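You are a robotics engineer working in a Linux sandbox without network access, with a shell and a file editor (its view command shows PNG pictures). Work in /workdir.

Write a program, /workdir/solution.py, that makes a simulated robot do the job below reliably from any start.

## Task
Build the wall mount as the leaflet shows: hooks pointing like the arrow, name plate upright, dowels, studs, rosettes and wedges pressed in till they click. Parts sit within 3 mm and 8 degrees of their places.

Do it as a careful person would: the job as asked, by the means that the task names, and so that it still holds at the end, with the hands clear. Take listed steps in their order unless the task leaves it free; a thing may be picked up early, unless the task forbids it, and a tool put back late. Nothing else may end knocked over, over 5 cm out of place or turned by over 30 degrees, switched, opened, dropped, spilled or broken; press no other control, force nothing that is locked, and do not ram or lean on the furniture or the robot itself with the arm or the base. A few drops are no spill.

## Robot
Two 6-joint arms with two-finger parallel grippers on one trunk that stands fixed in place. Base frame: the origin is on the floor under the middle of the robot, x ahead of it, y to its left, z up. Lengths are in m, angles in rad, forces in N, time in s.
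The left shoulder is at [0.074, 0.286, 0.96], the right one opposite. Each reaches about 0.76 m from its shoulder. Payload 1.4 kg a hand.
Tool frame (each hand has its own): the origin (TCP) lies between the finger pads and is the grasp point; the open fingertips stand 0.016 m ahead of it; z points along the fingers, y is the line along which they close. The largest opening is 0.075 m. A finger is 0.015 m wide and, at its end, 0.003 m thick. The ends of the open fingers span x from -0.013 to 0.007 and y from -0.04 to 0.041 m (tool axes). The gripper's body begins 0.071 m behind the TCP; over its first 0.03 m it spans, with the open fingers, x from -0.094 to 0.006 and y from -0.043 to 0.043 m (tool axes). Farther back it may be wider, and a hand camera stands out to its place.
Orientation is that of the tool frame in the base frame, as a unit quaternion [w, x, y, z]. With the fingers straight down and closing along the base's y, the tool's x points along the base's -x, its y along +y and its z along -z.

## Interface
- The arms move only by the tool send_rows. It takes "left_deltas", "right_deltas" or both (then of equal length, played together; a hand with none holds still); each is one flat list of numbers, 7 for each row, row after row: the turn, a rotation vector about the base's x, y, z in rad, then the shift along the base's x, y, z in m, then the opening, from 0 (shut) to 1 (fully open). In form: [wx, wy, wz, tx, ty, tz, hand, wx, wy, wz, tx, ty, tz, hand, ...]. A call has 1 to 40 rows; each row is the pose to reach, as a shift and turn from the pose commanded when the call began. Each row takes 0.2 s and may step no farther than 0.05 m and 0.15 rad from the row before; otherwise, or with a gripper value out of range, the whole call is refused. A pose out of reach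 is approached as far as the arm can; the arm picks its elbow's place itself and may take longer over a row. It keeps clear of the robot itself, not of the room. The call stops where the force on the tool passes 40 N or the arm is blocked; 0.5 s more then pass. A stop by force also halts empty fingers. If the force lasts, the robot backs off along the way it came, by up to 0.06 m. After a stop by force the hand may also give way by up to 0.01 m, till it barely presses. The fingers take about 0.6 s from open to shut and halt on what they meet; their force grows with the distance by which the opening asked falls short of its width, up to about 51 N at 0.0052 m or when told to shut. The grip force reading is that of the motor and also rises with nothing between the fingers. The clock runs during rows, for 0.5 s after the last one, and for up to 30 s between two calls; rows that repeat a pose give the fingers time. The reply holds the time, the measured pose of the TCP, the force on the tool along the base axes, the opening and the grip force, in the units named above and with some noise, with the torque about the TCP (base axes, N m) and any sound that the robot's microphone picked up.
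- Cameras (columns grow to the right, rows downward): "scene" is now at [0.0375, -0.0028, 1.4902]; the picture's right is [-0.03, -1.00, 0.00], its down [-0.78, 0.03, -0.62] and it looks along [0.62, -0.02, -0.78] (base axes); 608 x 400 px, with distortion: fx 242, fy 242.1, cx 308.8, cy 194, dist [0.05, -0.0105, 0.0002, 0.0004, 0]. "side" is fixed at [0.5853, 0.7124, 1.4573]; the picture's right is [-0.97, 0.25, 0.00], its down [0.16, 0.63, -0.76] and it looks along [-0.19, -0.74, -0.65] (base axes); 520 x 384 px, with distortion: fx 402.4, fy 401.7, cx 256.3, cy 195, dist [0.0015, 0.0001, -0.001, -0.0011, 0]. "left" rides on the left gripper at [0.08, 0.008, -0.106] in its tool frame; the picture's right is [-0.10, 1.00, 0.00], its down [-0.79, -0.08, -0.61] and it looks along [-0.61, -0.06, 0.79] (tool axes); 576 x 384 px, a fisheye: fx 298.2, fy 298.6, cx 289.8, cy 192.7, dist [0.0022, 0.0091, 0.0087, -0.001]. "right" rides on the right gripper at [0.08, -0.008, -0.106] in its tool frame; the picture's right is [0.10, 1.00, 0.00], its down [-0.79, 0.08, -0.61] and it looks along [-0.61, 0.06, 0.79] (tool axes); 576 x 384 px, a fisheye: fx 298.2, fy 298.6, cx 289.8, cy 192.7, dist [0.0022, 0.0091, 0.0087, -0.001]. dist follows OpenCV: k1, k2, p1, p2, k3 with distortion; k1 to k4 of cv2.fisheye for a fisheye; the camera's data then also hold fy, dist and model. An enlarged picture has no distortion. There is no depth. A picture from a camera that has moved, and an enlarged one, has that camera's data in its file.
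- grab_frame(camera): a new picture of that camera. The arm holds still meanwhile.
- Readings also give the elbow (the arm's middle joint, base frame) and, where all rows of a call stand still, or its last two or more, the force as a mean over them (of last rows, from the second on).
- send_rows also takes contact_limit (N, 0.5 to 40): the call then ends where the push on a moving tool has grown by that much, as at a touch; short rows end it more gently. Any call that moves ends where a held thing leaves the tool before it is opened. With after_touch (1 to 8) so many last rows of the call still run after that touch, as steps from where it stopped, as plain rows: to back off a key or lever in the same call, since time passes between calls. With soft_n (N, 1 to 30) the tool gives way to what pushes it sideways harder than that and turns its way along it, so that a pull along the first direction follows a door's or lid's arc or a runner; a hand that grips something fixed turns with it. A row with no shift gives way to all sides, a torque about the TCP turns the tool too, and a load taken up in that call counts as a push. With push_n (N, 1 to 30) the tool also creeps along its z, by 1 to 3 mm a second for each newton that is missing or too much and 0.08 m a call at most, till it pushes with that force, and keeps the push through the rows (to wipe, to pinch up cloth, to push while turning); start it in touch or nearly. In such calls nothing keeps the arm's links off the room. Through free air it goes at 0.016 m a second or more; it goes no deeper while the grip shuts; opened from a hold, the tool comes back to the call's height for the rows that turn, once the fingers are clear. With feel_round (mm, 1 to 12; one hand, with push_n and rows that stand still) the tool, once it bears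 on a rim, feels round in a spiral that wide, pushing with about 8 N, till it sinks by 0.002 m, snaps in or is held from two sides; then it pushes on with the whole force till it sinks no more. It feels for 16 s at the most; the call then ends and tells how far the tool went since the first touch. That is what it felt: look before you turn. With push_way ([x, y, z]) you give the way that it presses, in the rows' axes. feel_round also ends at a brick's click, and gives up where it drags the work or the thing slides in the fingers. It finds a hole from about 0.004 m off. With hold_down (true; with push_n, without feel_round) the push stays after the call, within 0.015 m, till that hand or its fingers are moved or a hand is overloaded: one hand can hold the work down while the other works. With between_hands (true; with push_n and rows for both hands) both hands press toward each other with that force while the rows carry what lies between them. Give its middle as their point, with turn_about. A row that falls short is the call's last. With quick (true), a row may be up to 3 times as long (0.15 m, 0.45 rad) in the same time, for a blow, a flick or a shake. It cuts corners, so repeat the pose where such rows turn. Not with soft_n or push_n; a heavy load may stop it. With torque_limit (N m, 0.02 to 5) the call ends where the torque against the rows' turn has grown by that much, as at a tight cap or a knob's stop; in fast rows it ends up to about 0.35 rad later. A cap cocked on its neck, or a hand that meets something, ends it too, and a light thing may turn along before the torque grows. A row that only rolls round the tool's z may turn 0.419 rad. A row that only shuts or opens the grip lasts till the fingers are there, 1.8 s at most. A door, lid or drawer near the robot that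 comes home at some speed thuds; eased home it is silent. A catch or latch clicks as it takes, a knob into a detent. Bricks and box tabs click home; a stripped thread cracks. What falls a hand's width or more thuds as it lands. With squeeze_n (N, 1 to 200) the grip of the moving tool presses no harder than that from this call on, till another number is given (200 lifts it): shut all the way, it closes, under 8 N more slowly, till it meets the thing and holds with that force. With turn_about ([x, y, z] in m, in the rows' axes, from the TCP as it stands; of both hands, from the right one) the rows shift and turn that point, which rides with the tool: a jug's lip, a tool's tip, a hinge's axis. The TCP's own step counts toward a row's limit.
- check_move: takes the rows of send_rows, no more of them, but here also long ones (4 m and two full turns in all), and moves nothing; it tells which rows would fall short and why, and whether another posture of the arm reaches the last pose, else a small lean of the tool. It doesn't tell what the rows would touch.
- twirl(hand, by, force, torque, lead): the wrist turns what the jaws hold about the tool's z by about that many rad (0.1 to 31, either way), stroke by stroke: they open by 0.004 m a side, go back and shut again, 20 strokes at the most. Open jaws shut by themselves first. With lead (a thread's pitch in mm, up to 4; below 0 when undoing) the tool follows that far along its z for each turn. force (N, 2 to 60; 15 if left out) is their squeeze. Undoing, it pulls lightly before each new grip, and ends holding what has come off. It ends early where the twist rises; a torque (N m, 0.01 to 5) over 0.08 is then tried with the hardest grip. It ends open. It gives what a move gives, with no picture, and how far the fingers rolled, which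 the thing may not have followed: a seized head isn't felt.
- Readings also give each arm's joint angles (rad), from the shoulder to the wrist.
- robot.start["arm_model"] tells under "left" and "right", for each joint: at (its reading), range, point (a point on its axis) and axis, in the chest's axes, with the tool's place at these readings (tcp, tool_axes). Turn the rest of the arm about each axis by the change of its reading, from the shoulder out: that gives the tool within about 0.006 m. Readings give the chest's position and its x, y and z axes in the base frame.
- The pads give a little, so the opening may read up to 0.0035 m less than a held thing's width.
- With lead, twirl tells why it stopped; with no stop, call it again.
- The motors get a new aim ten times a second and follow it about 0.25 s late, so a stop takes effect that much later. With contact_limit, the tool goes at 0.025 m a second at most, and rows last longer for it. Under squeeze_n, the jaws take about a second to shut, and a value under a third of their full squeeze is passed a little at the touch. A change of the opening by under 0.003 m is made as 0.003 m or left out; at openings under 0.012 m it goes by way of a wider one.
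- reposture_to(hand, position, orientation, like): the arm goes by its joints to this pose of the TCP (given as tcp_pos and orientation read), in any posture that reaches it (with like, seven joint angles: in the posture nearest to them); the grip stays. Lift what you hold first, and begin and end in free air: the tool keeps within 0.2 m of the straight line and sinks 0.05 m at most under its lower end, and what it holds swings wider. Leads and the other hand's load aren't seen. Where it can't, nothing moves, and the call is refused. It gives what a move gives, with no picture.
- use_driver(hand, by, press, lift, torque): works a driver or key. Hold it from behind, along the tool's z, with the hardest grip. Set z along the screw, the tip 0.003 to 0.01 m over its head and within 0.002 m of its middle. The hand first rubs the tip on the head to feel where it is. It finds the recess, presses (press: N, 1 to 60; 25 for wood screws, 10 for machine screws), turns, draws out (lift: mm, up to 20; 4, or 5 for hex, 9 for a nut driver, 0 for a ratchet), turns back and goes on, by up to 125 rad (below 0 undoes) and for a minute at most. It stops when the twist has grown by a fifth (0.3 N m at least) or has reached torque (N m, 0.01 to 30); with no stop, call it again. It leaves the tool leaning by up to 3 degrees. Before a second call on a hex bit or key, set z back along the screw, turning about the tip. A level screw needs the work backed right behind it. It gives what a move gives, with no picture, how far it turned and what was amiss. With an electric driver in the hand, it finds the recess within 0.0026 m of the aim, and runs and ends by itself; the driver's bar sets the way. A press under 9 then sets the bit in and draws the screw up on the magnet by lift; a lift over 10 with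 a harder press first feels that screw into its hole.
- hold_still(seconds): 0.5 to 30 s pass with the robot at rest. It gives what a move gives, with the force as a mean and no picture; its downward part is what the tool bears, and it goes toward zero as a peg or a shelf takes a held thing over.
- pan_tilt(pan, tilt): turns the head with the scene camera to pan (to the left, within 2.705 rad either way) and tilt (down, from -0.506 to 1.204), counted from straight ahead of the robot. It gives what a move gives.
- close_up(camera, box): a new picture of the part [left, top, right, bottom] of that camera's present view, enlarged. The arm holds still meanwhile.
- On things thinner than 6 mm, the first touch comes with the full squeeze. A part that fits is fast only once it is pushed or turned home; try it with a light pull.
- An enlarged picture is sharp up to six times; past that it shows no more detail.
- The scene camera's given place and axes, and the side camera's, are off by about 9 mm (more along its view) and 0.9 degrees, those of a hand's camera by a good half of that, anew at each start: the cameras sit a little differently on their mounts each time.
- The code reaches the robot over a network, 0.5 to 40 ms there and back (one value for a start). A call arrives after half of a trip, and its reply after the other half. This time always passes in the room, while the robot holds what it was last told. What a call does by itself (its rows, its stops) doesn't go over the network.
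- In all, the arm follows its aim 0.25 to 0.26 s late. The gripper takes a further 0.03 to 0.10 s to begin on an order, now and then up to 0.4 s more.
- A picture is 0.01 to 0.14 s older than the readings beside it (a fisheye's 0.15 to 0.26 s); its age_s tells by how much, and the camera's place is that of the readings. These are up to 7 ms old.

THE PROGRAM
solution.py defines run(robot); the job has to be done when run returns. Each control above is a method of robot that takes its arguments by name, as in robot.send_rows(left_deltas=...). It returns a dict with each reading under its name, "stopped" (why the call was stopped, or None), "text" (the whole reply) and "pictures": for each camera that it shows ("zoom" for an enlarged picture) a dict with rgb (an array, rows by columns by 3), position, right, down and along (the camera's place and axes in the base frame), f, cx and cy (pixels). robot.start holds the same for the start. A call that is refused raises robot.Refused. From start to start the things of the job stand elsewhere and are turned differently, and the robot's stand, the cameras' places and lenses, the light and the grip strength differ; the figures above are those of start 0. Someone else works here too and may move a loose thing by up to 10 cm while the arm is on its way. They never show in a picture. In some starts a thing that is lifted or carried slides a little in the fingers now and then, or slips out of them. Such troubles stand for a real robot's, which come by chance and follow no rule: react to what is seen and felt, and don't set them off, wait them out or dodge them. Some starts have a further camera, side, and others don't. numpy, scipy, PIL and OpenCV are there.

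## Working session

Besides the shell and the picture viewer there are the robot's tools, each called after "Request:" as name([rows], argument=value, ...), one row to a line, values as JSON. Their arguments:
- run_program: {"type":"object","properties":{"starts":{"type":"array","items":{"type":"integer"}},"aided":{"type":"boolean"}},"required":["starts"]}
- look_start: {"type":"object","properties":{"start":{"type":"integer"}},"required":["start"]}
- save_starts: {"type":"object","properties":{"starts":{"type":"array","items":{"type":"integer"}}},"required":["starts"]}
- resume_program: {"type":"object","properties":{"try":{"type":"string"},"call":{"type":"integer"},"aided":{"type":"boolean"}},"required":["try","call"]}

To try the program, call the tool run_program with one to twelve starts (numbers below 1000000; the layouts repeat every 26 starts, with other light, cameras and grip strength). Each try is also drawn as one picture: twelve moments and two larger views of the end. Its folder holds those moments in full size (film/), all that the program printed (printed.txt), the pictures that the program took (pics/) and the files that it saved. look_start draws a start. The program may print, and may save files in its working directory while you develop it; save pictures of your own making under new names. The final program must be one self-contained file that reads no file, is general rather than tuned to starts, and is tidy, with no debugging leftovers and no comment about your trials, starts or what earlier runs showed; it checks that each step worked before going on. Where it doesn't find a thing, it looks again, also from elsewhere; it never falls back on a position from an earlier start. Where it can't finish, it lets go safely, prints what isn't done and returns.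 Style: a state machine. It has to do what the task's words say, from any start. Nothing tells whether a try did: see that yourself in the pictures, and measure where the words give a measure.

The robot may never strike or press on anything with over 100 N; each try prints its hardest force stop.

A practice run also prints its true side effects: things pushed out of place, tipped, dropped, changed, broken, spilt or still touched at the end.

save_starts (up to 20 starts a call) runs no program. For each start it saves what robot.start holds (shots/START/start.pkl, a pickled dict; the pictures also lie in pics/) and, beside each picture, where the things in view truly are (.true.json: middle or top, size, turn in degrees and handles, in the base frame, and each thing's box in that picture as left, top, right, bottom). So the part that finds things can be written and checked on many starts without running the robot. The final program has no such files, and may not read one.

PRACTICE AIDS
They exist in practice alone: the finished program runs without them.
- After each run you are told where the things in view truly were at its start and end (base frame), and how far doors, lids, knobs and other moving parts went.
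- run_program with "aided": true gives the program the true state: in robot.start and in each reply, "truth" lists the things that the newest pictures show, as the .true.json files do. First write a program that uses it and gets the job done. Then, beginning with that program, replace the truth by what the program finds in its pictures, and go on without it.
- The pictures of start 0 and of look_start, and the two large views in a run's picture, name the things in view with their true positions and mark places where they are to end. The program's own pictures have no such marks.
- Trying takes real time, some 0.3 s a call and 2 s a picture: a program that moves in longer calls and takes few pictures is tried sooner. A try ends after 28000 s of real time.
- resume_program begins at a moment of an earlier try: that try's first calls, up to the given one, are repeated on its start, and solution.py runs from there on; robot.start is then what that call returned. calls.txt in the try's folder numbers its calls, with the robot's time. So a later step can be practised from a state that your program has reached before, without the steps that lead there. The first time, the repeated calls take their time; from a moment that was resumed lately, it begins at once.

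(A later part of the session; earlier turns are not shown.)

View /workdir/v/a.png

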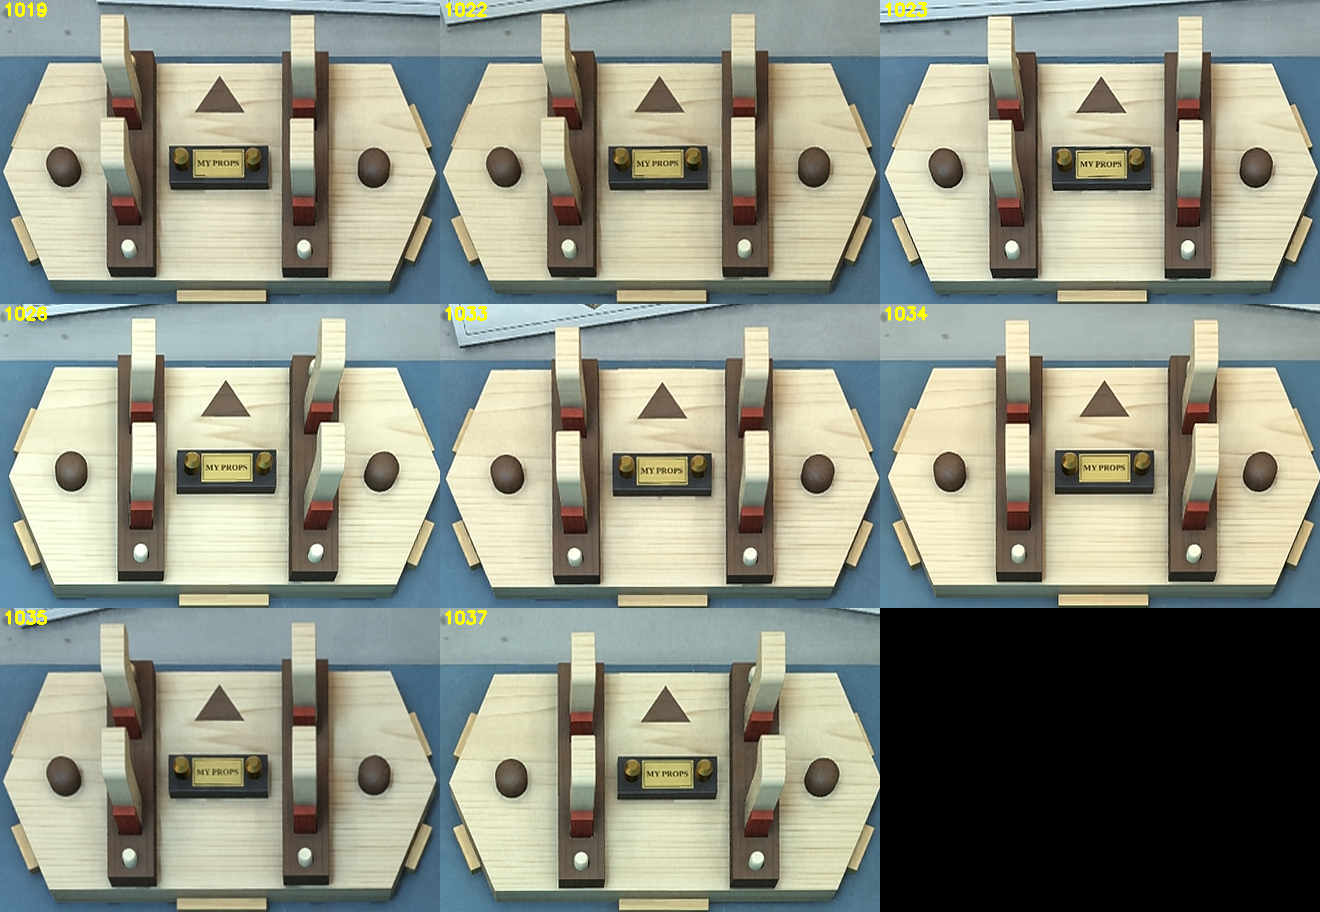

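```bash
cd /workdir && md5sum solution.py exp/final_038.py
```

```text
c3e7bc1e891a7c213e7f8b933a0686ab  solution.py
c3e7bc1e891a7c213e7f8b933a0686ab  exp/final_038.py
```

Request:
run_program(starts=[1014,1015,1016,1021,1028,1036,1038,1039])

```text
start 1014: the program ran to its end; ended at 1413 s after 858 calls; force stops 0; side effects: none; picture: runs/039_start1014/film.png
truly, at the start (base frame, m): walnut batten middle [0.518, 0.193, 0.758], turned -90.0 degrees; pine hook middle [0.358, 0.364, 0.786], turned -55.0 degrees; pine hook middle [0.497, 0.325, 0.786], turned -58.0 degrees; walnut batten middle [0.518, -0.297, 0.758], turned -90.0 degrees; pine hook middle [0.364, 0.168, 0.786], turned -72.0 degrees; pine hook middle [0.59, 0.335, 0.786], turned 18.0 degrees; name plate middle [0.374, -0.039, 0.755], turned 25.0 degrees; maple dowel middle [0.45, -0.339, 0.768], turned -96.0 degrees; maple dowel middle [0.344, -0.1, 0.768], turned -69.0 degrees; maple dowel middle [0.666, -0.447, 0.757], turned -142.0 degrees; maple dowel middle [0.592, -0.398, 0.768], turned -117.0 degrees; red wedge middle [0.393, -0.43, 0.769], turned -90.0 degrees; red wedge middle [0.463, -0.43, 0.769], turned -90.0 degrees; red wedge middle [0.533, -0.43, 0.769], turned -90.0 degrees; red wedge middle [0.603, -0.43, 0.769], turned -90.0 degrees; brass stud middle [0.552, 0.329, 0.766], turned -36.0 degrees
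truly, at the end (base frame, m): walnut batten middle [0.538, 0.023, 0.777], turned -90.0 degrees; pine hook middle [0.591, 0.023, 0.805], turned -90.0 degrees; pine hook middle [0.509, 0.023, 0.805], turned -90.0 degrees; walnut batten middle [0.537, -0.127, 0.777], turned -90.0 degrees; pine hook middle [0.591, -0.127, 0.805], turned -90.0 degrees; pine hook middle [0.508, -0.127, 0.805], turned -90.0 degrees; name plate middle [0.538, -0.052, 0.774], turned -90.0 degrees; maple dowel middle [0.459, -0.127, 0.774], turned 174.0 degrees; maple dowel middle [0.617, 0.023, 0.774], turned -68.0 degrees; maple dowel middle [0.617, -0.127, 0.774], turned -173.0 degrees; maple dowel middle [0.459, 0.023, 0.774], turned 78.0 degrees; red wedge middle [0.485, 0.023, 0.788], turned -91.0 degrees; red wedge middle [0.567, -0.127, 0.788], turned -90.0 degrees; red wedge middle [0.567, 0.023, 0.788], turned -90.0 degrees; red wedge middle [0.485, -0.127, 0.788], turned -90.0 degrees; brass stud middle [0.538, -0.021, 0.775], turned -82.0 degrees
carry: the right hand did not get through: stopped in row 20 (right hand): the held thing left the tool; the commanded pose is now the measured one
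The wedge has left the fingers.
Done.

start 1015: the program ran to its end; ended at 1329 s after 827 calls; force stops 0; side effects: none; picture: runs/039_start1015/film.png
truly, at the start (base frame, m): walnut batten middle [0.468, 0.243, 0.758], turned -90.0 degrees; pine hook middle [0.356, 0.462, 0.749], turned -156.0 degrees; pine hook middle [0.605, 0.39, 0.786], turned -104.0 degrees; walnut batten middle [0.588, -0.431, 0.755], turned -90.0 degrees; pine hook middle [0.499, 0.464, 0.749], turned -119.0 degrees; pine hook middle [0.447, 0.307, 0.786], turned 127.0 degrees; name plate middle [0.318, 0.015, 0.755], turned 178.0 degrees; maple dowel middle [0.296, -0.398, 0.768], turned -154.0 degrees; maple dowel middle [0.353, -0.194, 0.768], turned -41.0 degrees; maple dowel middle [0.458, -0.287, 0.768], turned 77.0 degrees; maple dowel middle [0.54, -0.22, 0.768], turned 66.0 degrees; red wedge middle [0.343, -0.38, 0.769], turned -90.0 degrees; red wedge middle [0.413, -0.38, 0.769], turned -90.0 degrees; red wedge middle [0.483, -0.38, 0.769], turned -90.0 degrees; red wedge middle [0.553, -0.38, 0.769], turned -90.0 degrees; brass stud middle [0.354, -0.114, 0.766], turned 135.0 degrees
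truly, at the end (base frame, m): walnut batten middle [0.487, 0.072, 0.777], turned -90.0 degrees; pine hook middle [0.458, 0.072, 0.805], turned -90.0 degrees; pine hook middle [0.54, -0.078, 0.805], turned -90.0 degrees; walnut batten middle [0.487, -0.078, 0.777], turned -90.0 degrees; pine hook middle [0.458, -0.078, 0.805], turned -90.0 degrees; pine hook middle [0.54, 0.072, 0.805], turned -91.0 degrees; name plate middle [0.488, -0.002, 0.774], turned -90.0 degrees; maple dowel middle [0.409, -0.077, 0.774], turned 177.0 degrees; maple dowel middle [0.567, 0.072, 0.774], turned -41.0 degrees; maple dowel middle [0.409, 0.073, 0.774], turned 32.0 degrees; maple dowel middle [0.567, -0.078, 0.774], turned -128.0 degrees; red wedge middle [0.516, -0.078, 0.788], turned -89.0 degrees; red wedge middle [0.435, 0.073, 0.788], turned -90.0 degrees; red wedge middle [0.434, -0.077, 0.788], turned -90.0 degrees; red wedge middle [0.517, 0.072, 0.788], turned -91.0 degrees; brass stud middle [0.488, -0.033, 0.775], turned -54.0 degrees
carry: the right hand did not get through: stopped in row 10 (right hand): the held thing left the tool; the commanded pose is now the measured one
The stud has left the fingers.
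Done.

start 1016: the program ran to its end; ended at 1349 s after 852 calls; force stops 0; side effects: none; picture: runs/039_start1016/film.png
truly, at the start (base frame, m): walnut batten middle [0.518, 0.293, 0.758], turned -90.0 degrees; pine hook middle [0.347, 0.14, 0.786], turned -9.0 degrees; pine hook middle [0.346, 0.397, 0.786], turned 159.0 degrees; walnut batten middle [0.518, -0.197, 0.758], turned -90.0 degrees; pine hook middle [0.533, 0.512, 0.749], turned 164.0 degrees; pine hook middle [0.622, 0.449, 0.786], turned 107.0 degrees; name plate middle [0.34, 0.307, 0.755], turned -77.0 degrees; maple dowel middle [0.367, -0.312, 0.768], turned 35.0 degrees; maple dowel middle [0.536, -0.241, 0.768], turned -66.0 degrees; maple dowel middle [0.319, -0.365, 0.746], turned 91.0 degrees; maple dowel middle [0.679, -0.205, 0.757], turned -10.0 degrees; red wedge middle [0.393, -0.33, 0.769], turned -90.0 degrees; red wedge middle [0.463, -0.33, 0.769], turned -90.0 degrees; red wedge middle [0.533, -0.33, 0.769], turned -90.0 degrees; red wedge middle [0.603, -0.33, 0.769], turned -90.0 degrees; brass stud middle [0.475, 0.374, 0.766], turned 107.0 degrees
truly, at the end (base frame, m): walnut batten middle [0.538, 0.122, 0.777], turned -90.0 degrees; pine hook middle [0.591, -0.027, 0.805], turned -90.0 degrees; pine hook middle [0.591, 0.123, 0.805], turned -90.0 degrees; walnut batten middle [0.538, -0.027, 0.777], turned -90.0 degrees; pine hook middle [0.509, -0.027, 0.805], turned -90.0 degrees; pine hook middle [0.509, 0.122, 0.805], turned -90.0 degrees; name plate middle [0.538, 0.048, 0.774], turned -90.0 degrees; maple dowel middle [0.618, 0.123, 0.774], turned 97.0 degrees; maple dowel middle [0.459, -0.027, 0.774], turned 129.0 degrees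; maple dowel middle [0.46, 0.123, 0.774], turned -64.0 degrees; maple dowel middle [0.617, -0.027, 0.774], turned 1.0 degrees; red wedge middle [0.485, -0.027, 0.788], turned -90.0 degrees; red wedge middle [0.485, 0.123, 0.788], turned -90.0 degrees; red wedge middle [0.567, 0.123, 0.788], turned 91.0 degrees; red wedge middle [0.567, -0.027, 0.788], turned -89.0 degrees; brass stud middle [0.538, 0.017, 0.775], turned -88.0 degrees
Done.

start 1021: the program ran to its end; ended at 1312 s after 800 calls; force stops 0; side effects: none; picture: runs/039_start1021/film.png
truly, at the start (base frame, m): walnut batten middle [0.518, 0.193, 0.758], turned -90.0 degrees; pine hook middle [0.36, 0.366, 0.786], turned 106.0 degrees; pine hook middle [0.645, 0.323, 0.786], turned -14.0 degrees; walnut batten middle [0.518, -0.297, 0.758], turned -90.0 degrees; pine hook middle [0.476, 0.282, 0.786], turned 155.0 degrees; pine hook middle [0.591, 0.311, 0.786], turned -31.0 degrees; name plate middle [0.38, -0.08, 0.755], turned 127.0 degrees; maple dowel middle [0.352, -0.26, 0.768], turned -99.0 degrees; maple dowel middle [0.352, -0.307, 0.768], turned 8.0 degrees; maple dowel middle [0.414, -0.49, 0.746], turned -5.0 degrees; maple dowel middle [0.63, -0.276, 0.768], turned 0.0 degrees; red wedge middle [0.393, -0.43, 0.769], turned -90.0 degrees; red wedge middle [0.463, -0.43, 0.769], turned -90.0 degrees; red wedge middle [0.533, -0.43, 0.769], turned -90.0 degrees; red wedge middle [0.603, -0.43, 0.769], turned -90.0 degrees; brass stud middle [0.395, 0.182, 0.766], turned -126.0 degrees
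truly, at the end (base frame, m): walnut batten middle [0.539, 0.023, 0.777], turned -90.0 degrees; pine hook middle [0.592, 0.023, 0.805], turned -91.0 degrees; pine hook middle [0.509, -0.126, 0.805], turned -90.0 degrees; walnut batten middle [0.538, -0.127, 0.777], turned -90.0 degrees; pine hook middle [0.51, 0.023, 0.805], turned -90.0 degrees; pine hook middle [0.591, -0.127, 0.805], turned -90.0 degrees; name plate middle [0.538, -0.052, 0.774], turned -90.0 degrees; maple dowel middle [0.618, 0.023, 0.774], turned -84.0 degrees; maple dowel middle [0.459, -0.127, 0.774], turned -39.0 degrees; maple dowel middle [0.46, 0.023, 0.774], turned -85.0 degrees; maple dowel middle [0.617, -0.127, 0.774], turned 15.0 degrees; red wedge middle [0.486, 0.023, 0.788], turned -90.0 degrees; red wedge middle [0.485, -0.127, 0.788], turned -90.0 degrees; red wedge middle [0.567, -0.127, 0.788], turned -90.0 degrees; red wedge middle [0.568, 0.023, 0.788], turned -91.0 degrees; brass stud middle [0.539, -0.021, 0.775], turned 114.0 degrees
Done.

start 1028: the program ran to its end; ended at 1316 s after 826 calls; force stops 0; side effects: none; picture: runs/039_start1028/film.png
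truly, at the start (base frame, m): walnut batten middle [0.468, 0.293, 0.758], turned -90.0 degrees; pine hook middle [0.457, 0.4, 0.786], turned 138.0 degrees; pine hook middle [0.402, 0.401, 0.786], turned -25.0 degrees; walnut batten middle [0.468, -0.197, 0.758], turned -90.0 degrees; pine hook middle [0.316, 0.342, 0.786], turned -14.0 degrees; pine hook middle [0.332, 0.247, 0.786], turned 76.0 degrees; name plate middle [0.279, -0.033, 0.751], turned 90.0 degrees; maple dowel middle [0.451, -0.243, 0.768], turned -154.0 degrees; maple dowel middle [0.39, -0.243, 0.768], turned -105.0 degrees; maple dowel middle [0.314, -0.337, 0.768], turned -31.0 degrees; maple dowel middle [0.636, -0.225, 0.757], turned -172.0 degrees; red wedge middle [0.343, -0.33, 0.769], turned -90.0 degrees; red wedge middle [0.413, -0.33, 0.769], turned -90.0 degrees; red wedge middle [0.483, -0.33, 0.769], turned -90.0 degrees; red wedge middle [0.553, -0.33, 0.769], turned -90.0 degrees; brass stud middle [0.369, 0.057, 0.766], turned -156.0 degrees
truly, at the end (base frame, m): walnut batten middle [0.489, 0.124, 0.777], turned -90.0 degrees; pine hook middle [0.459, -0.026, 0.805], turned -90.0 degrees; pine hook middle [0.46, 0.124, 0.805], turned -90.0 degrees; walnut batten middle [0.488, -0.027, 0.777], turned -90.0 degrees; pine hook middle [0.541, -0.027, 0.805], turned -90.0 degrees; pine hook middle [0.541, 0.124, 0.805], turned -90.0 degrees; name plate middle [0.489, 0.048, 0.774], turned -91.0 degrees; maple dowel middle [0.409, 0.123, 0.774], turned -109.0 degrees; maple dowel middle [0.567, 0.123, 0.774], turned -149.0 degrees; maple dowel middle [0.41, -0.027, 0.774], turned -166.0 degrees; maple dowel middle [0.568, -0.027, 0.774], turned -171.0 degrees; red wedge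 middle [0.517, 0.123, 0.788], turned 90.0 degrees; red wedge middle [0.435, 0.123, 0.788], turned -90.0 degrees; red wedge middle [0.435, -0.027, 0.788], turned -89.0 degrees; red wedge middle [0.517, -0.027, 0.788], turned -90.0 degrees; brass stud middle [0.488, 0.079, 0.775], turned -96.0 degrees
The plate is not where it was taken to be.
Done.

start 1036: the program ran to its end; ended at 1294 s after 816 calls; force stops 0; side effects: none; picture: runs/039_start1036/film.png
truly, at the start (base frame, m): walnut batten middle [0.518, 0.243, 0.758], turned -90.0 degrees; pine hook middle [0.366, 0.366, 0.786], turned 138.0 degrees; pine hook middle [0.461, 0.343, 0.786], turned 97.0 degrees; walnut batten middle [0.518, -0.247, 0.758], turned -90.0 degrees; pine hook middle [0.653, 0.381, 0.786], turned -16.0 degrees; pine hook middle [0.516, 0.348, 0.786], turned 81.0 degrees; name plate middle [0.355, -0.033, 0.755], turned -106.0 degrees; maple dowel middle [0.405, -0.238, 0.768], turned 16.0 degrees; maple dowel middle [0.369, -0.358, 0.768], turned 43.0 degrees; maple dowel middle [0.343, -0.266, 0.768], turned -26.0 degrees; maple dowel middle [0.669, -0.235, 0.757], turned -32.0 degrees; red wedge middle [0.393, -0.38, 0.769], turned -90.0 degrees; red wedge middle [0.463, -0.38, 0.769], turned -90.0 degrees; red wedge middle [0.533, -0.38, 0.769], turned -90.0 degrees; red wedge middle [0.603, -0.38, 0.769], turned -90.0 degrees; brass stud middle [0.401, 0.258, 0.766], turned -106.0 degrees
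truly, at the end (base frame, m): walnut batten middle [0.538, 0.073, 0.777], turned -90.0 degrees; pine hook middle [0.591, -0.077, 0.805], turned -90.0 degrees; pine hook middle [0.509, 0.073, 0.805], turned -90.0 degrees; walnut batten middle [0.538, -0.078, 0.777], turned -90.0 degrees; pine hook middle [0.509, -0.078, 0.805], turned -90.0 degrees; pine hook middle [0.591, 0.072, 0.805], turned -90.0 degrees; name plate middle [0.538, -0.002, 0.774], turned -90.0 degrees; maple dowel middle [0.459, -0.077, 0.774], turned 1.0 degrees; maple dowel middle [0.459, 0.073, 0.774], turned 164.0 degrees; maple dowel middle [0.617, 0.073, 0.774], turned 35.0 degrees; maple dowel middle [0.617, -0.077, 0.774], turned -31.0 degrees; red wedge middle [0.485, 0.073, 0.788], turned -90.0 degrees; red wedge middle [0.485, -0.077, 0.788], turned -89.0 degrees; red wedge middle [0.567, -0.077, 0.788], turned -89.0 degrees; red wedge middle [0.567, 0.073, 0.788], turned -90.0 degrees; brass stud middle [0.538, 0.029, 0.775], turned 74.0 degrees
Done.

start 1038: the program ran to its end; ended at 1241 s after 779 calls; force stops 0; side effects: none; picture: runs/039_start1038/film.png
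truly, at the start (base frame, m): walnut batten middle [0.518, 0.193, 0.758], turned -90.0 degrees; pine hook middle [0.592, 0.425, 0.749], turned -163.0 degrees; pine hook middle [0.378, 0.304, 0.786], turned -42.0 degrees; walnut batten middle [0.4, -0.295, 0.758], turned 91.0 degrees; pine hook middle [0.397, 0.069, 0.786], turned 108.0 degrees; pine hook middle [0.528, 0.307, 0.786], turned -29.0 degrees; name plate middle [0.36, 0.208, 0.755], turned 6.0 degrees; maple dowel middle [0.409, -0.171, 0.768], turned -26.0 degrees; maple dowel middle [0.537, -0.315, 0.768], turned 142.0 degrees; maple dowel middle [0.63, -0.437, 0.768], turned 21.0 degrees; maple dowel middle [0.634, -0.303, 0.768], turned -177.0 degrees; red wedge middle [0.393, -0.43, 0.769], turned -90.0 degrees; red wedge middle [0.463, -0.43, 0.769], turned -90.0 degrees; red wedge middle [0.533, -0.43, 0.769], turned -90.0 degrees; red wedge middle [0.603, -0.43, 0.769], turned -90.0 degrees; brass stud middle [0.382, -0.008, 0.766], turned -58.0 degrees
truly, at the end (base frame, m): walnut batten middle [0.539, 0.022, 0.777], turned -90.0 degrees; pine hook middle [0.51, 0.022, 0.805], turned -90.0 degrees; pine hook middle [0.591, 0.022, 0.805], turned -89.0 degrees; walnut batten middle [0.538, -0.127, 0.777], turned 90.0 degrees; pine hook middle [0.509, -0.126, 0.805], turned -90.0 degrees; pine hook middle [0.591, -0.127, 0.805], turned -90.0 degrees; name plate middle [0.538, -0.052, 0.774], turned -90.0 degrees; maple dowel middle [0.617, 0.023, 0.774], turned 21.0 degrees; maple dowel middle [0.459, -0.127, 0.774], turned -22.0 degrees; maple dowel middle [0.459, 0.023, 0.774], turned 8.0 degrees; maple dowel middle [0.617, -0.127, 0.774], turned -162.0 degrees; red wedge middle [0.485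, 0.023, 0.788], turned -90.0 degrees; red wedge middle [0.485, -0.127, 0.788], turned -90.0 degrees; red wedge middle [0.567, -0.127, 0.788], turned -90.0 degrees; red wedge middle [0.567, 0.023, 0.788], turned -89.0 degrees; brass stud middle [0.538, -0.021, 0.775], turned 2.0 degrees
Done.

start 1039: the program ran to its end; ended at 1285 s after 813 calls; force stops 0; side effects: none; picture: runs/039_start1039/film.png
truly, at the start (base frame, m): walnut batten middle [0.518, 0.193, 0.758], turned -90.0 degrees; pine hook middle [0.521, 0.417, 0.749], turned 123.0 degrees; pine hook middle [0.368, 0.358, 0.786], turned 45.0 degrees; walnut batten middle [0.518, -0.297, 0.758], turned -90.0 degrees; pine hook middle [0.468, 0.36, 0.786], turned -78.0 degrees; pine hook middle [0.494, 0.265, 0.786], turned 65.0 degrees; name plate middle [0.347, -0.033, 0.755], turned -3.0 degrees; maple dowel middle [0.339, -0.101, 0.768], turned -160.0 degrees; maple dowel middle [0.525, -0.461, 0.768], turned 39.0 degrees; maple dowel middle [0.362, -0.333, 0.768], turned -74.0 degrees; maple dowel middle [0.671, -0.385, 0.757], turned -3.0 degrees; red wedge middle [0.393, -0.43, 0.769], turned -90.0 degrees; red wedge middle [0.463, -0.43, 0.769], turned -90.0 degrees; red wedge middle [0.533, -0.43, 0.769], turned -90.0 degrees; red wedge middle [0.603, -0.43, 0.769], turned -90.0 degrees; brass stud middle [0.344, 0.276, 0.766], turned -57.0 degrees
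truly, at the end (base frame, m): walnut batten middle [0.538, 0.022, 0.777], turned -90.0 degrees; pine hook middle [0.51, -0.128, 0.805], turned -89.0 degrees; pine hook middle [0.51, 0.022, 0.805], turned -90.0 degrees; walnut batten middle [0.539, -0.128, 0.777], turned -90.0 degrees; pine hook middle [0.592, -0.128, 0.805], turned -90.0 degrees; pine hook middle [0.592, 0.022, 0.805], turned -90.0 degrees; name plate middle [0.538, -0.052, 0.774], turned -90.0 degrees; maple dowel middle [0.618, 0.023, 0.774], turned -129.0 degrees; maple dowel middle [0.618, -0.127, 0.774], turned 55.0 degrees; maple dowel middle [0.46, -0.127, 0.774], turned -44.0 degrees; maple dowel middle [0.46, 0.023, 0.774], turned 12.0 degrees; red wedge middle [0.485, 0.023, 0.788], turned -89.0 degrees; red wedge middle [0.486, -0.127, 0.788], turned -90.0 degrees; red wedge middle [0.568, -0.127, 0.788], turned -90.0 degrees; red wedge middle [0.567, 0.023, 0.788], turned -92.0 degrees; brass stud middle [0.539, -0.021, 0.775], turned -42.0 degrees
The batten is not where it was taken to be.
Done.
```

```bash
cd /workdir; timeout 400 ./py exp/endviews.py 039; md5sum solution.py
```

```text
039_start1014 tray 0.88 stud [ 0.1 -1.1  0.6] 0.34 | stud [0.2 0.1 0.2] 0.67 | rosette [-0.  -0.   0.5] 0.94 | rosette [-0.1 -0.1  0.2] 0.95
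039_start1015 tray 0.86 stud [ 0.1 -0.3  0. ] 0.50 | stud [ 0.1 -0.3 -0.1] 0.57 | rosette [ 0.  -0.3  0.1] 0.96 | rosette [-0.4 -0.5 -0. ] 0.95
039_start1016 tray 0.85 stud [ 0.3 -0.   0.6] 0.55 | stud [0.2 0.1 0.5] 0.56 | rosette [ 0.3 -0.2  0.8] 0.95 | rosette [-0.1 -0.1  0.2] 0.95
039_start1021 tray 0.86 stud [0.3 0.1 0.9] 0.56 | stud [0.1 0.2 0.6] 0.59 | rosette [0.4 0.  0.8] 0.96 | rosette [0.1 0.1 0.3] 0.95
039_start1028 tray 0.84 stud [0.2 0.3 0.5] 0.54 | stud [0.1 0.7 0.5] 0.50 | rosette [-0.1  0.1  0.7] 0.94 | rosette [0.1 0.3 0.6] 0.93
039_start1036 tray 0.86 stud [ 0.1 -0.3  0.2] 0.51 | stud [ 0.2 -0.2  0.2] 0.60 | rosette [-0.1 -0.3 -0.1] 0.96 | rosette [-0.2 -0.3  0.6] 0.94
039_start1038 tray 0.87 stud [ 0.2 -0.1  0.6] 0.44 | stud [0.2 0.2 0.5] 0.63 | rosette [ 0.1 -0.   0.5] 0.96 | rosette [-0.   0.   0.3] 0.95
039_start1039 tray 0.85 stud [ 0.1 -0.5  0.9] 0.42 | stud [ 0.2 -0.2  0.9] 0.65 | rosette [ 0.1 -0.3  0.3] 0.97 | rosette [ 0.3 -0.2  0.6] 0.95
c3e7bc1e891a7c213e7f8b933a0686ab  solution.py
```

View /workdir/v/a.png

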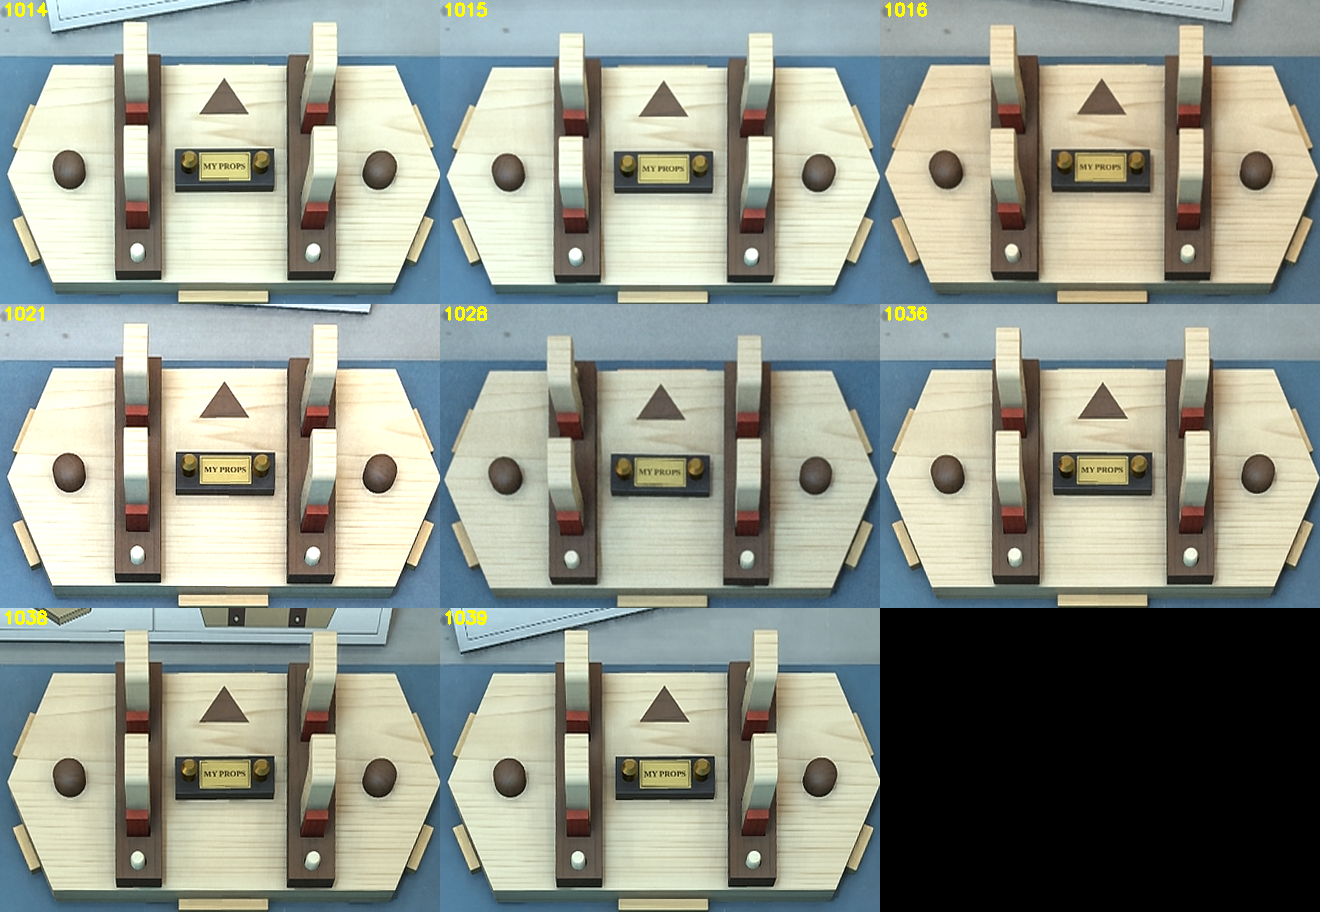

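Request:
run_program(starts=[1017,1018,1020,1024,1025])

```text
start 1017: the program ran to its end; ended at 1338 s after 842 calls; force stops 0; side effects: none; picture: runs/040_start1017/film.png
truly, at the start (base frame, m): walnut batten middle [0.468, 0.143, 0.758], turned -90.0 degrees; pine hook middle [0.407, 0.31, 0.786], turned 78.0 degrees; pine hook middle [0.299, 0.278, 0.786], turned 125.0 degrees; walnut batten middle [0.468, -0.347, 0.758], turned -90.0 degrees; pine hook middle [0.537, 0.364, 0.76], turned 167.0 degrees; pine hook middle [0.482, 0.37, 0.749], turned -162.0 degrees; name plate middle [0.293, -0.333, 0.755], turned -103.0 degrees; maple dowel middle [0.304, -0.483, 0.768], turned -60.0 degrees; maple dowel middle [0.282, -0.162, 0.757], turned 88.0 degrees; maple dowel middle [0.365, -0.254, 0.768], turned -166.0 degrees; maple dowel middle [0.592, -0.353, 0.768], turned -173.0 degrees; red wedge middle [0.343, -0.48, 0.769], turned -90.0 degrees; red wedge middle [0.413, -0.48, 0.769], turned -90.0 degrees; red wedge middle [0.483, -0.48, 0.769], turned -90.0 degrees; red wedge middle [0.553, -0.48, 0.769], turned -90.0 degrees; brass stud middle [0.514, 0.19, 0.766], turned 28.0 degrees
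truly, at the end (base frame, m): walnut batten middle [0.488, -0.028, 0.777], turned -90.0 degrees; pine hook middle [0.541, -0.176, 0.805], turned -90.0 degrees; pine hook middle [0.541, -0.028, 0.805], turned -90.0 degrees; walnut batten middle [0.488, -0.177, 0.777], turned -90.0 degrees; pine hook middle [0.459, -0.028, 0.805], turned -90.0 degrees; pine hook middle [0.459, -0.177, 0.805], turned -90.0 degrees; name plate middle [0.488, -0.103, 0.774], turned -90.0 degrees; maple dowel middle [0.568, -0.177, 0.774], turned -14.0 degrees; maple dowel middle [0.567, -0.027, 0.774], turned -1.0 degrees; maple dowel middle [0.409, -0.177, 0.774], turned -167.0 degrees; maple dowel middle [0.409, -0.027, 0.774], turned 22.0 degrees; red wedge middle [0.435, -0.027, 0.788], turned -90.0 degrees; red wedge middle [0.435, -0.177, 0.788], turned -90.0 degrees; red wedge middle [0.517, -0.027, 0.788], turned -90.0 degrees; red wedge middle [0.517, -0.177, 0.788], turned -90.0 degrees; brass stud middle [0.488, -0.133, 0.775], turned -78.0 degrees
grasp: the fingers stay 3 mm short of their place on the hook
Done.

start 1018: the program ran to its end; ended at 1372 s after 818 calls; force stops 0; side effects: none; picture: runs/040_start1018/film.png
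truly, at the start (base frame, m): walnut batten middle [0.649, 0.432, 0.758], turned -177.0 degrees; pine hook middle [0.44, 0.319, 0.786], turned 76.0 degrees; pine hook middle [0.56, 0.287, 0.786], turned 10.0 degrees; walnut batten middle [0.518, -0.197, 0.758], turned -90.0 degrees; pine hook middle [0.385, 0.469, 0.786], turned 2.0 degrees; pine hook middle [0.364, 0.277, 0.786], turned -99.0 degrees; name plate middle [0.353, 0.057, 0.755], turned 147.0 degrees; maple dowel middle [0.343, -0.363, 0.768], turned -149.0 degrees; maple dowel middle [0.357, -0.223, 0.768], turned 137.0 degrees; maple dowel middle [0.649, -0.379, 0.757], turned 54.0 degrees; maple dowel middle [0.625, -0.294, 0.768], turned -59.0 degrees; red wedge middle [0.393, -0.33, 0.769], turned -90.0 degrees; red wedge middle [0.463, -0.33, 0.769], turned -90.0 degrees; red wedge middle [0.533, -0.33, 0.769], turned -90.0 degrees; red wedge middle [0.603, -0.33, 0.769], turned -90.0 degrees; brass stud middle [0.362, 0.339, 0.766], turned -176.0 degrees
truly, at the end (base frame, m): walnut batten middle [0.537, 0.123, 0.777], turned 90.0 degrees; pine hook middle [0.508, 0.123, 0.805], turned -90.0 degrees; pine hook middle [0.509, -0.028, 0.805], turned -89.0 degrees; walnut batten middle [0.538, -0.028, 0.777], turned -90.0 degrees; pine hook middle [0.591, -0.028, 0.805], turned -90.0 degrees; pine hook middle [0.59, 0.124, 0.805], turned -90.0 degrees; name plate middle [0.538, 0.048, 0.774], turned -90.0 degrees; maple dowel middle [0.617, -0.027, 0.774], turned -44.0 degrees; maple dowel middle [0.616, 0.123, 0.774], turned 150.0 degrees; maple dowel middle [0.458, 0.122, 0.774], turned 91.0 degrees; maple dowel middle [0.459, -0.028, 0.774], turned -88.0 degrees; red wedge middle [0.485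, -0.028, 0.788], turned -89.0 degrees; red wedge middle [0.484, 0.122, 0.788], turned -90.0 degrees; red wedge middle [0.566, 0.123, 0.788], turned 90.0 degrees; red wedge middle [0.567, -0.027, 0.788], turned -90.0 degrees; brass stud middle [0.538, 0.079, 0.775], turned -56.0 degrees
Done.

start 1020: the program ran to its end; ended at 1268 s after 782 calls; force stops 0; side effects: none; picture: runs/040_start1020/film.png
truly, at the start (base frame, m): walnut batten middle [0.418, 0.293, 0.758], turned -90.0 degrees; pine hook middle [0.49, 0.46, 0.786], turned 84.0 degrees; pine hook middle [0.517, 0.414, 0.786], turned -48.0 degrees; walnut batten middle [0.418, -0.197, 0.758], turned -90.0 degrees; pine hook middle [0.363, 0.437, 0.786], turned -145.0 degrees; pine hook middle [0.397, 0.357, 0.786], turned 152.0 degrees; name plate middle [0.261, 0.082, 0.755], turned -2.0 degrees; maple dowel middle [0.323, -0.382, 0.757], turned -29.0 degrees; maple dowel middle [0.568, -0.325, 0.757], turned -156.0 degrees; maple dowel middle [0.378, -0.291, 0.768], turned 22.0 degrees; maple dowel middle [0.588, -0.134, 0.746], turned 95.0 degrees; red wedge middle [0.293, -0.33, 0.769], turned -90.0 degrees; red wedge middle [0.363, -0.33, 0.769], turned -90.0 degrees; red wedge middle [0.433, -0.33, 0.769], turned -90.0 degrees; red wedge middle [0.503, -0.33, 0.769], turned -90.0 degrees; brass stud middle [0.231, -0.049, 0.755], turned 66.0 degrees
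truly, at the end (base frame, m): walnut batten middle [0.437, 0.122, 0.777], turned -90.0 degrees; pine hook middle [0.409, -0.028, 0.805], turned -90.0 degrees; pine hook middle [0.409, 0.122, 0.805], turned -90.0 degrees; walnut batten middle [0.438, -0.028, 0.777], turned -90.0 degrees; pine hook middle [0.491, -0.028, 0.805], turned -90.0 degrees; pine hook middle [0.491, 0.122, 0.805], turned -90.0 degrees; name plate middle [0.438, 0.047, 0.774], turned -90.0 degrees; maple dowel middle [0.359, -0.027, 0.774], turned -74.0 degrees; maple dowel middle [0.517, -0.027, 0.774], turned 24.0 degrees; maple dowel middle [0.517, 0.123, 0.774], turned 22.0 degrees; maple dowel middle [0.359, 0.123, 0.774], turned -92.0 degrees; red wedge middle [0.467, 0.123, 0.788], turned -90.0 degrees; red wedge middle [0.385, 0.123, 0.788], turned -90.0 degrees; red wedge middle [0.385, -0.027, 0.788], turned -90.0 degrees; red wedge middle [0.467, -0.027, 0.788], turned -90.0 degrees; brass stud middle [0.438, 0.017, 0.775], turned 66.0 degrees
The batten is not where it was taken to be.
carry: the right hand did not get through: stopped in row 17 (right hand): the held thing left the tool; the commanded pose is now the measured one
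The wedge has left the fingers.
Done.

start 1024: the program ran to its end; ended at 1317 s after 820 calls; force stops 0; side effects: none; picture: runs/040_start1024/film.png
truly, at the start (base frame, m): walnut batten middle [0.628, 0.461, 0.758], turned 175.0 degrees; pine hook middle [0.563, 0.286, 0.786], turned -123.0 degrees; pine hook middle [0.513, 0.401, 0.786], turned 121.0 degrees; walnut batten middle [0.518, -0.197, 0.758], turned -90.0 degrees; pine hook middle [0.418, 0.525, 0.749], turned 170.0 degrees; pine hook middle [0.358, 0.256, 0.786], turned -108.0 degrees; name plate middle [0.362, 0.057, 0.755], turned -78.0 degrees; maple dowel middle [0.628, -0.381, 0.757], turned -76.0 degrees; maple dowel middle [0.369, -0.317, 0.768], turned 104.0 degrees; maple dowel middle [0.436, -0.298, 0.768], turned -152.0 degrees; maple dowel middle [0.603, -0.295, 0.768], turned 107.0 degrees; red wedge middle [0.393, -0.33, 0.769], turned -90.0 degrees; red wedge middle [0.463, -0.33, 0.769], turned -90.0 degrees; red wedge middle [0.533, -0.33, 0.769], turned -90.0 degrees; red wedge middle [0.603, -0.33, 0.769], turned -90.0 degrees; brass stud middle [0.481, 0.28, 0.766], turned 141.0 degrees
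truly, at the end (base frame, m): walnut batten middle [0.537, 0.123, 0.777], turned 90.0 degrees; pine hook middle [0.591, -0.026, 0.805], turned -90.0 degrees; pine hook middle [0.509, 0.123, 0.805], turned -90.0 degrees; walnut batten middle [0.538, -0.026, 0.777], turned -90.0 degrees; pine hook middle [0.509, -0.026, 0.805], turned -91.0 degrees; pine hook middle [0.591, 0.123, 0.805], turned -90.0 degrees; name plate middle [0.538, 0.048, 0.774], turned -90.0 degrees; maple dowel middle [0.459, 0.123, 0.774], turned -1.0 degrees; maple dowel middle [0.617, 0.123, 0.774], turned 164.0 degrees; maple dowel middle [0.459, -0.027, 0.774], turned 149.0 degrees; maple dowel middle [0.617, -0.027, 0.774], turned 152.0 degrees; red wedge middle [0.485, -0.027, 0.788], turned -91.0 degrees; red wedge middle [0.485, 0.123, 0.788], turned -91.0 degrees; red wedge middle [0.567, -0.027, 0.788], turned -92.0 degrees; red wedge middle [0.567, 0.123, 0.788], turned -89.0 degrees; brass stud middle [0.538, 0.017, 0.775], turned 67.0 degrees
The rosette is not where it was taken to be.
Done.

start 1025: the program ran to its end; ended at 1676 s after 1015 calls; force stops 0; side effects: none; picture: runs/040_start1025/film.png
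truly, at the start (base frame, m): walnut batten middle [0.518, 0.193, 0.758], turned -90.0 degrees; pine hook middle [0.415, 0.14, 0.786], turned -178.0 degrees; pine hook middle [0.509, 0.286, 0.786], turned 5.0 degrees; walnut batten middle [0.518, -0.297, 0.758], turned -90.0 degrees; pine hook middle [0.603, 0.328, 0.786], turned -70.0 degrees; pine hook middle [0.377, 0.243, 0.786], turned -22.0 degrees; name plate middle [0.36, -0.104, 0.755], turned -154.0 degrees; maple dowel middle [0.34, -0.387, 0.768], turned -166.0 degrees; maple dowel middle [0.378, -0.283, 0.768], turned -44.0 degrees; maple dowel middle [0.634, -0.413, 0.768], turned -27.0 degrees; maple dowel middle [0.642, -0.329, 0.768], turned 5.0 degrees; red wedge middle [0.393, -0.43, 0.769], turned -90.0 degrees; red wedge middle [0.463, -0.43, 0.769], turned -90.0 degrees; red wedge middle [0.533, -0.43, 0.769], turned -90.0 degrees; red wedge middle [0.603, -0.43, 0.769], turned -90.0 degrees; brass stud middle [0.388, 0.183, 0.766], turned 153.0 degrees
truly, at the end (base frame, m): walnut batten middle [0.538, 0.022, 0.777], turned -90.0 degrees; pine hook middle [0.59, 0.022, 0.805], turned -90.0 degrees; pine hook middle [0.508, -0.127, 0.805], turned -90.0 degrees; walnut batten middle [0.537, -0.127, 0.777], turned -90.0 degrees; pine hook middle [0.508, 0.022, 0.805], turned -90.0 degrees; pine hook middle [0.591, -0.127, 0.805], turned -91.0 degrees; name plate middle [0.538, -0.052, 0.774], turned -90.0 degrees; maple dowel middle [0.617, 0.023, 0.774], turned -76.0 degrees; maple dowel middle [0.459, -0.127, 0.774], turned 29.0 degrees; maple dowel middle [0.617, -0.127, 0.774], turned -11.0 degrees; maple dowel middle [0.459, 0.023, 0.774], turned -13.0 degrees; red wedge middle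 [0.566, -0.127, 0.788], turned 89.0 degrees; red wedge middle [0.485, 0.023, 0.788], turned -90.0 degrees; red wedge middle [0.484, -0.127, 0.788], turned -89.0 degrees; red wedge middle [0.567, 0.023, 0.788], turned -90.0 degrees; brass stud middle [0.538, -0.021, 0.775], turned 123.0 degrees
carry: the right hand did not get through: stopped in row 19 (right hand): the held thing left the tool; the commanded pose is now the measured one
The dowel has left the fingers.
align: the hook stays 2.2 mm off its aim
carry: the right hand did not get through: stopped in row 16 (right hand): the held thing left the tool; the commanded pose is now the measured one
The wedge has left the fingers.
Done.
```

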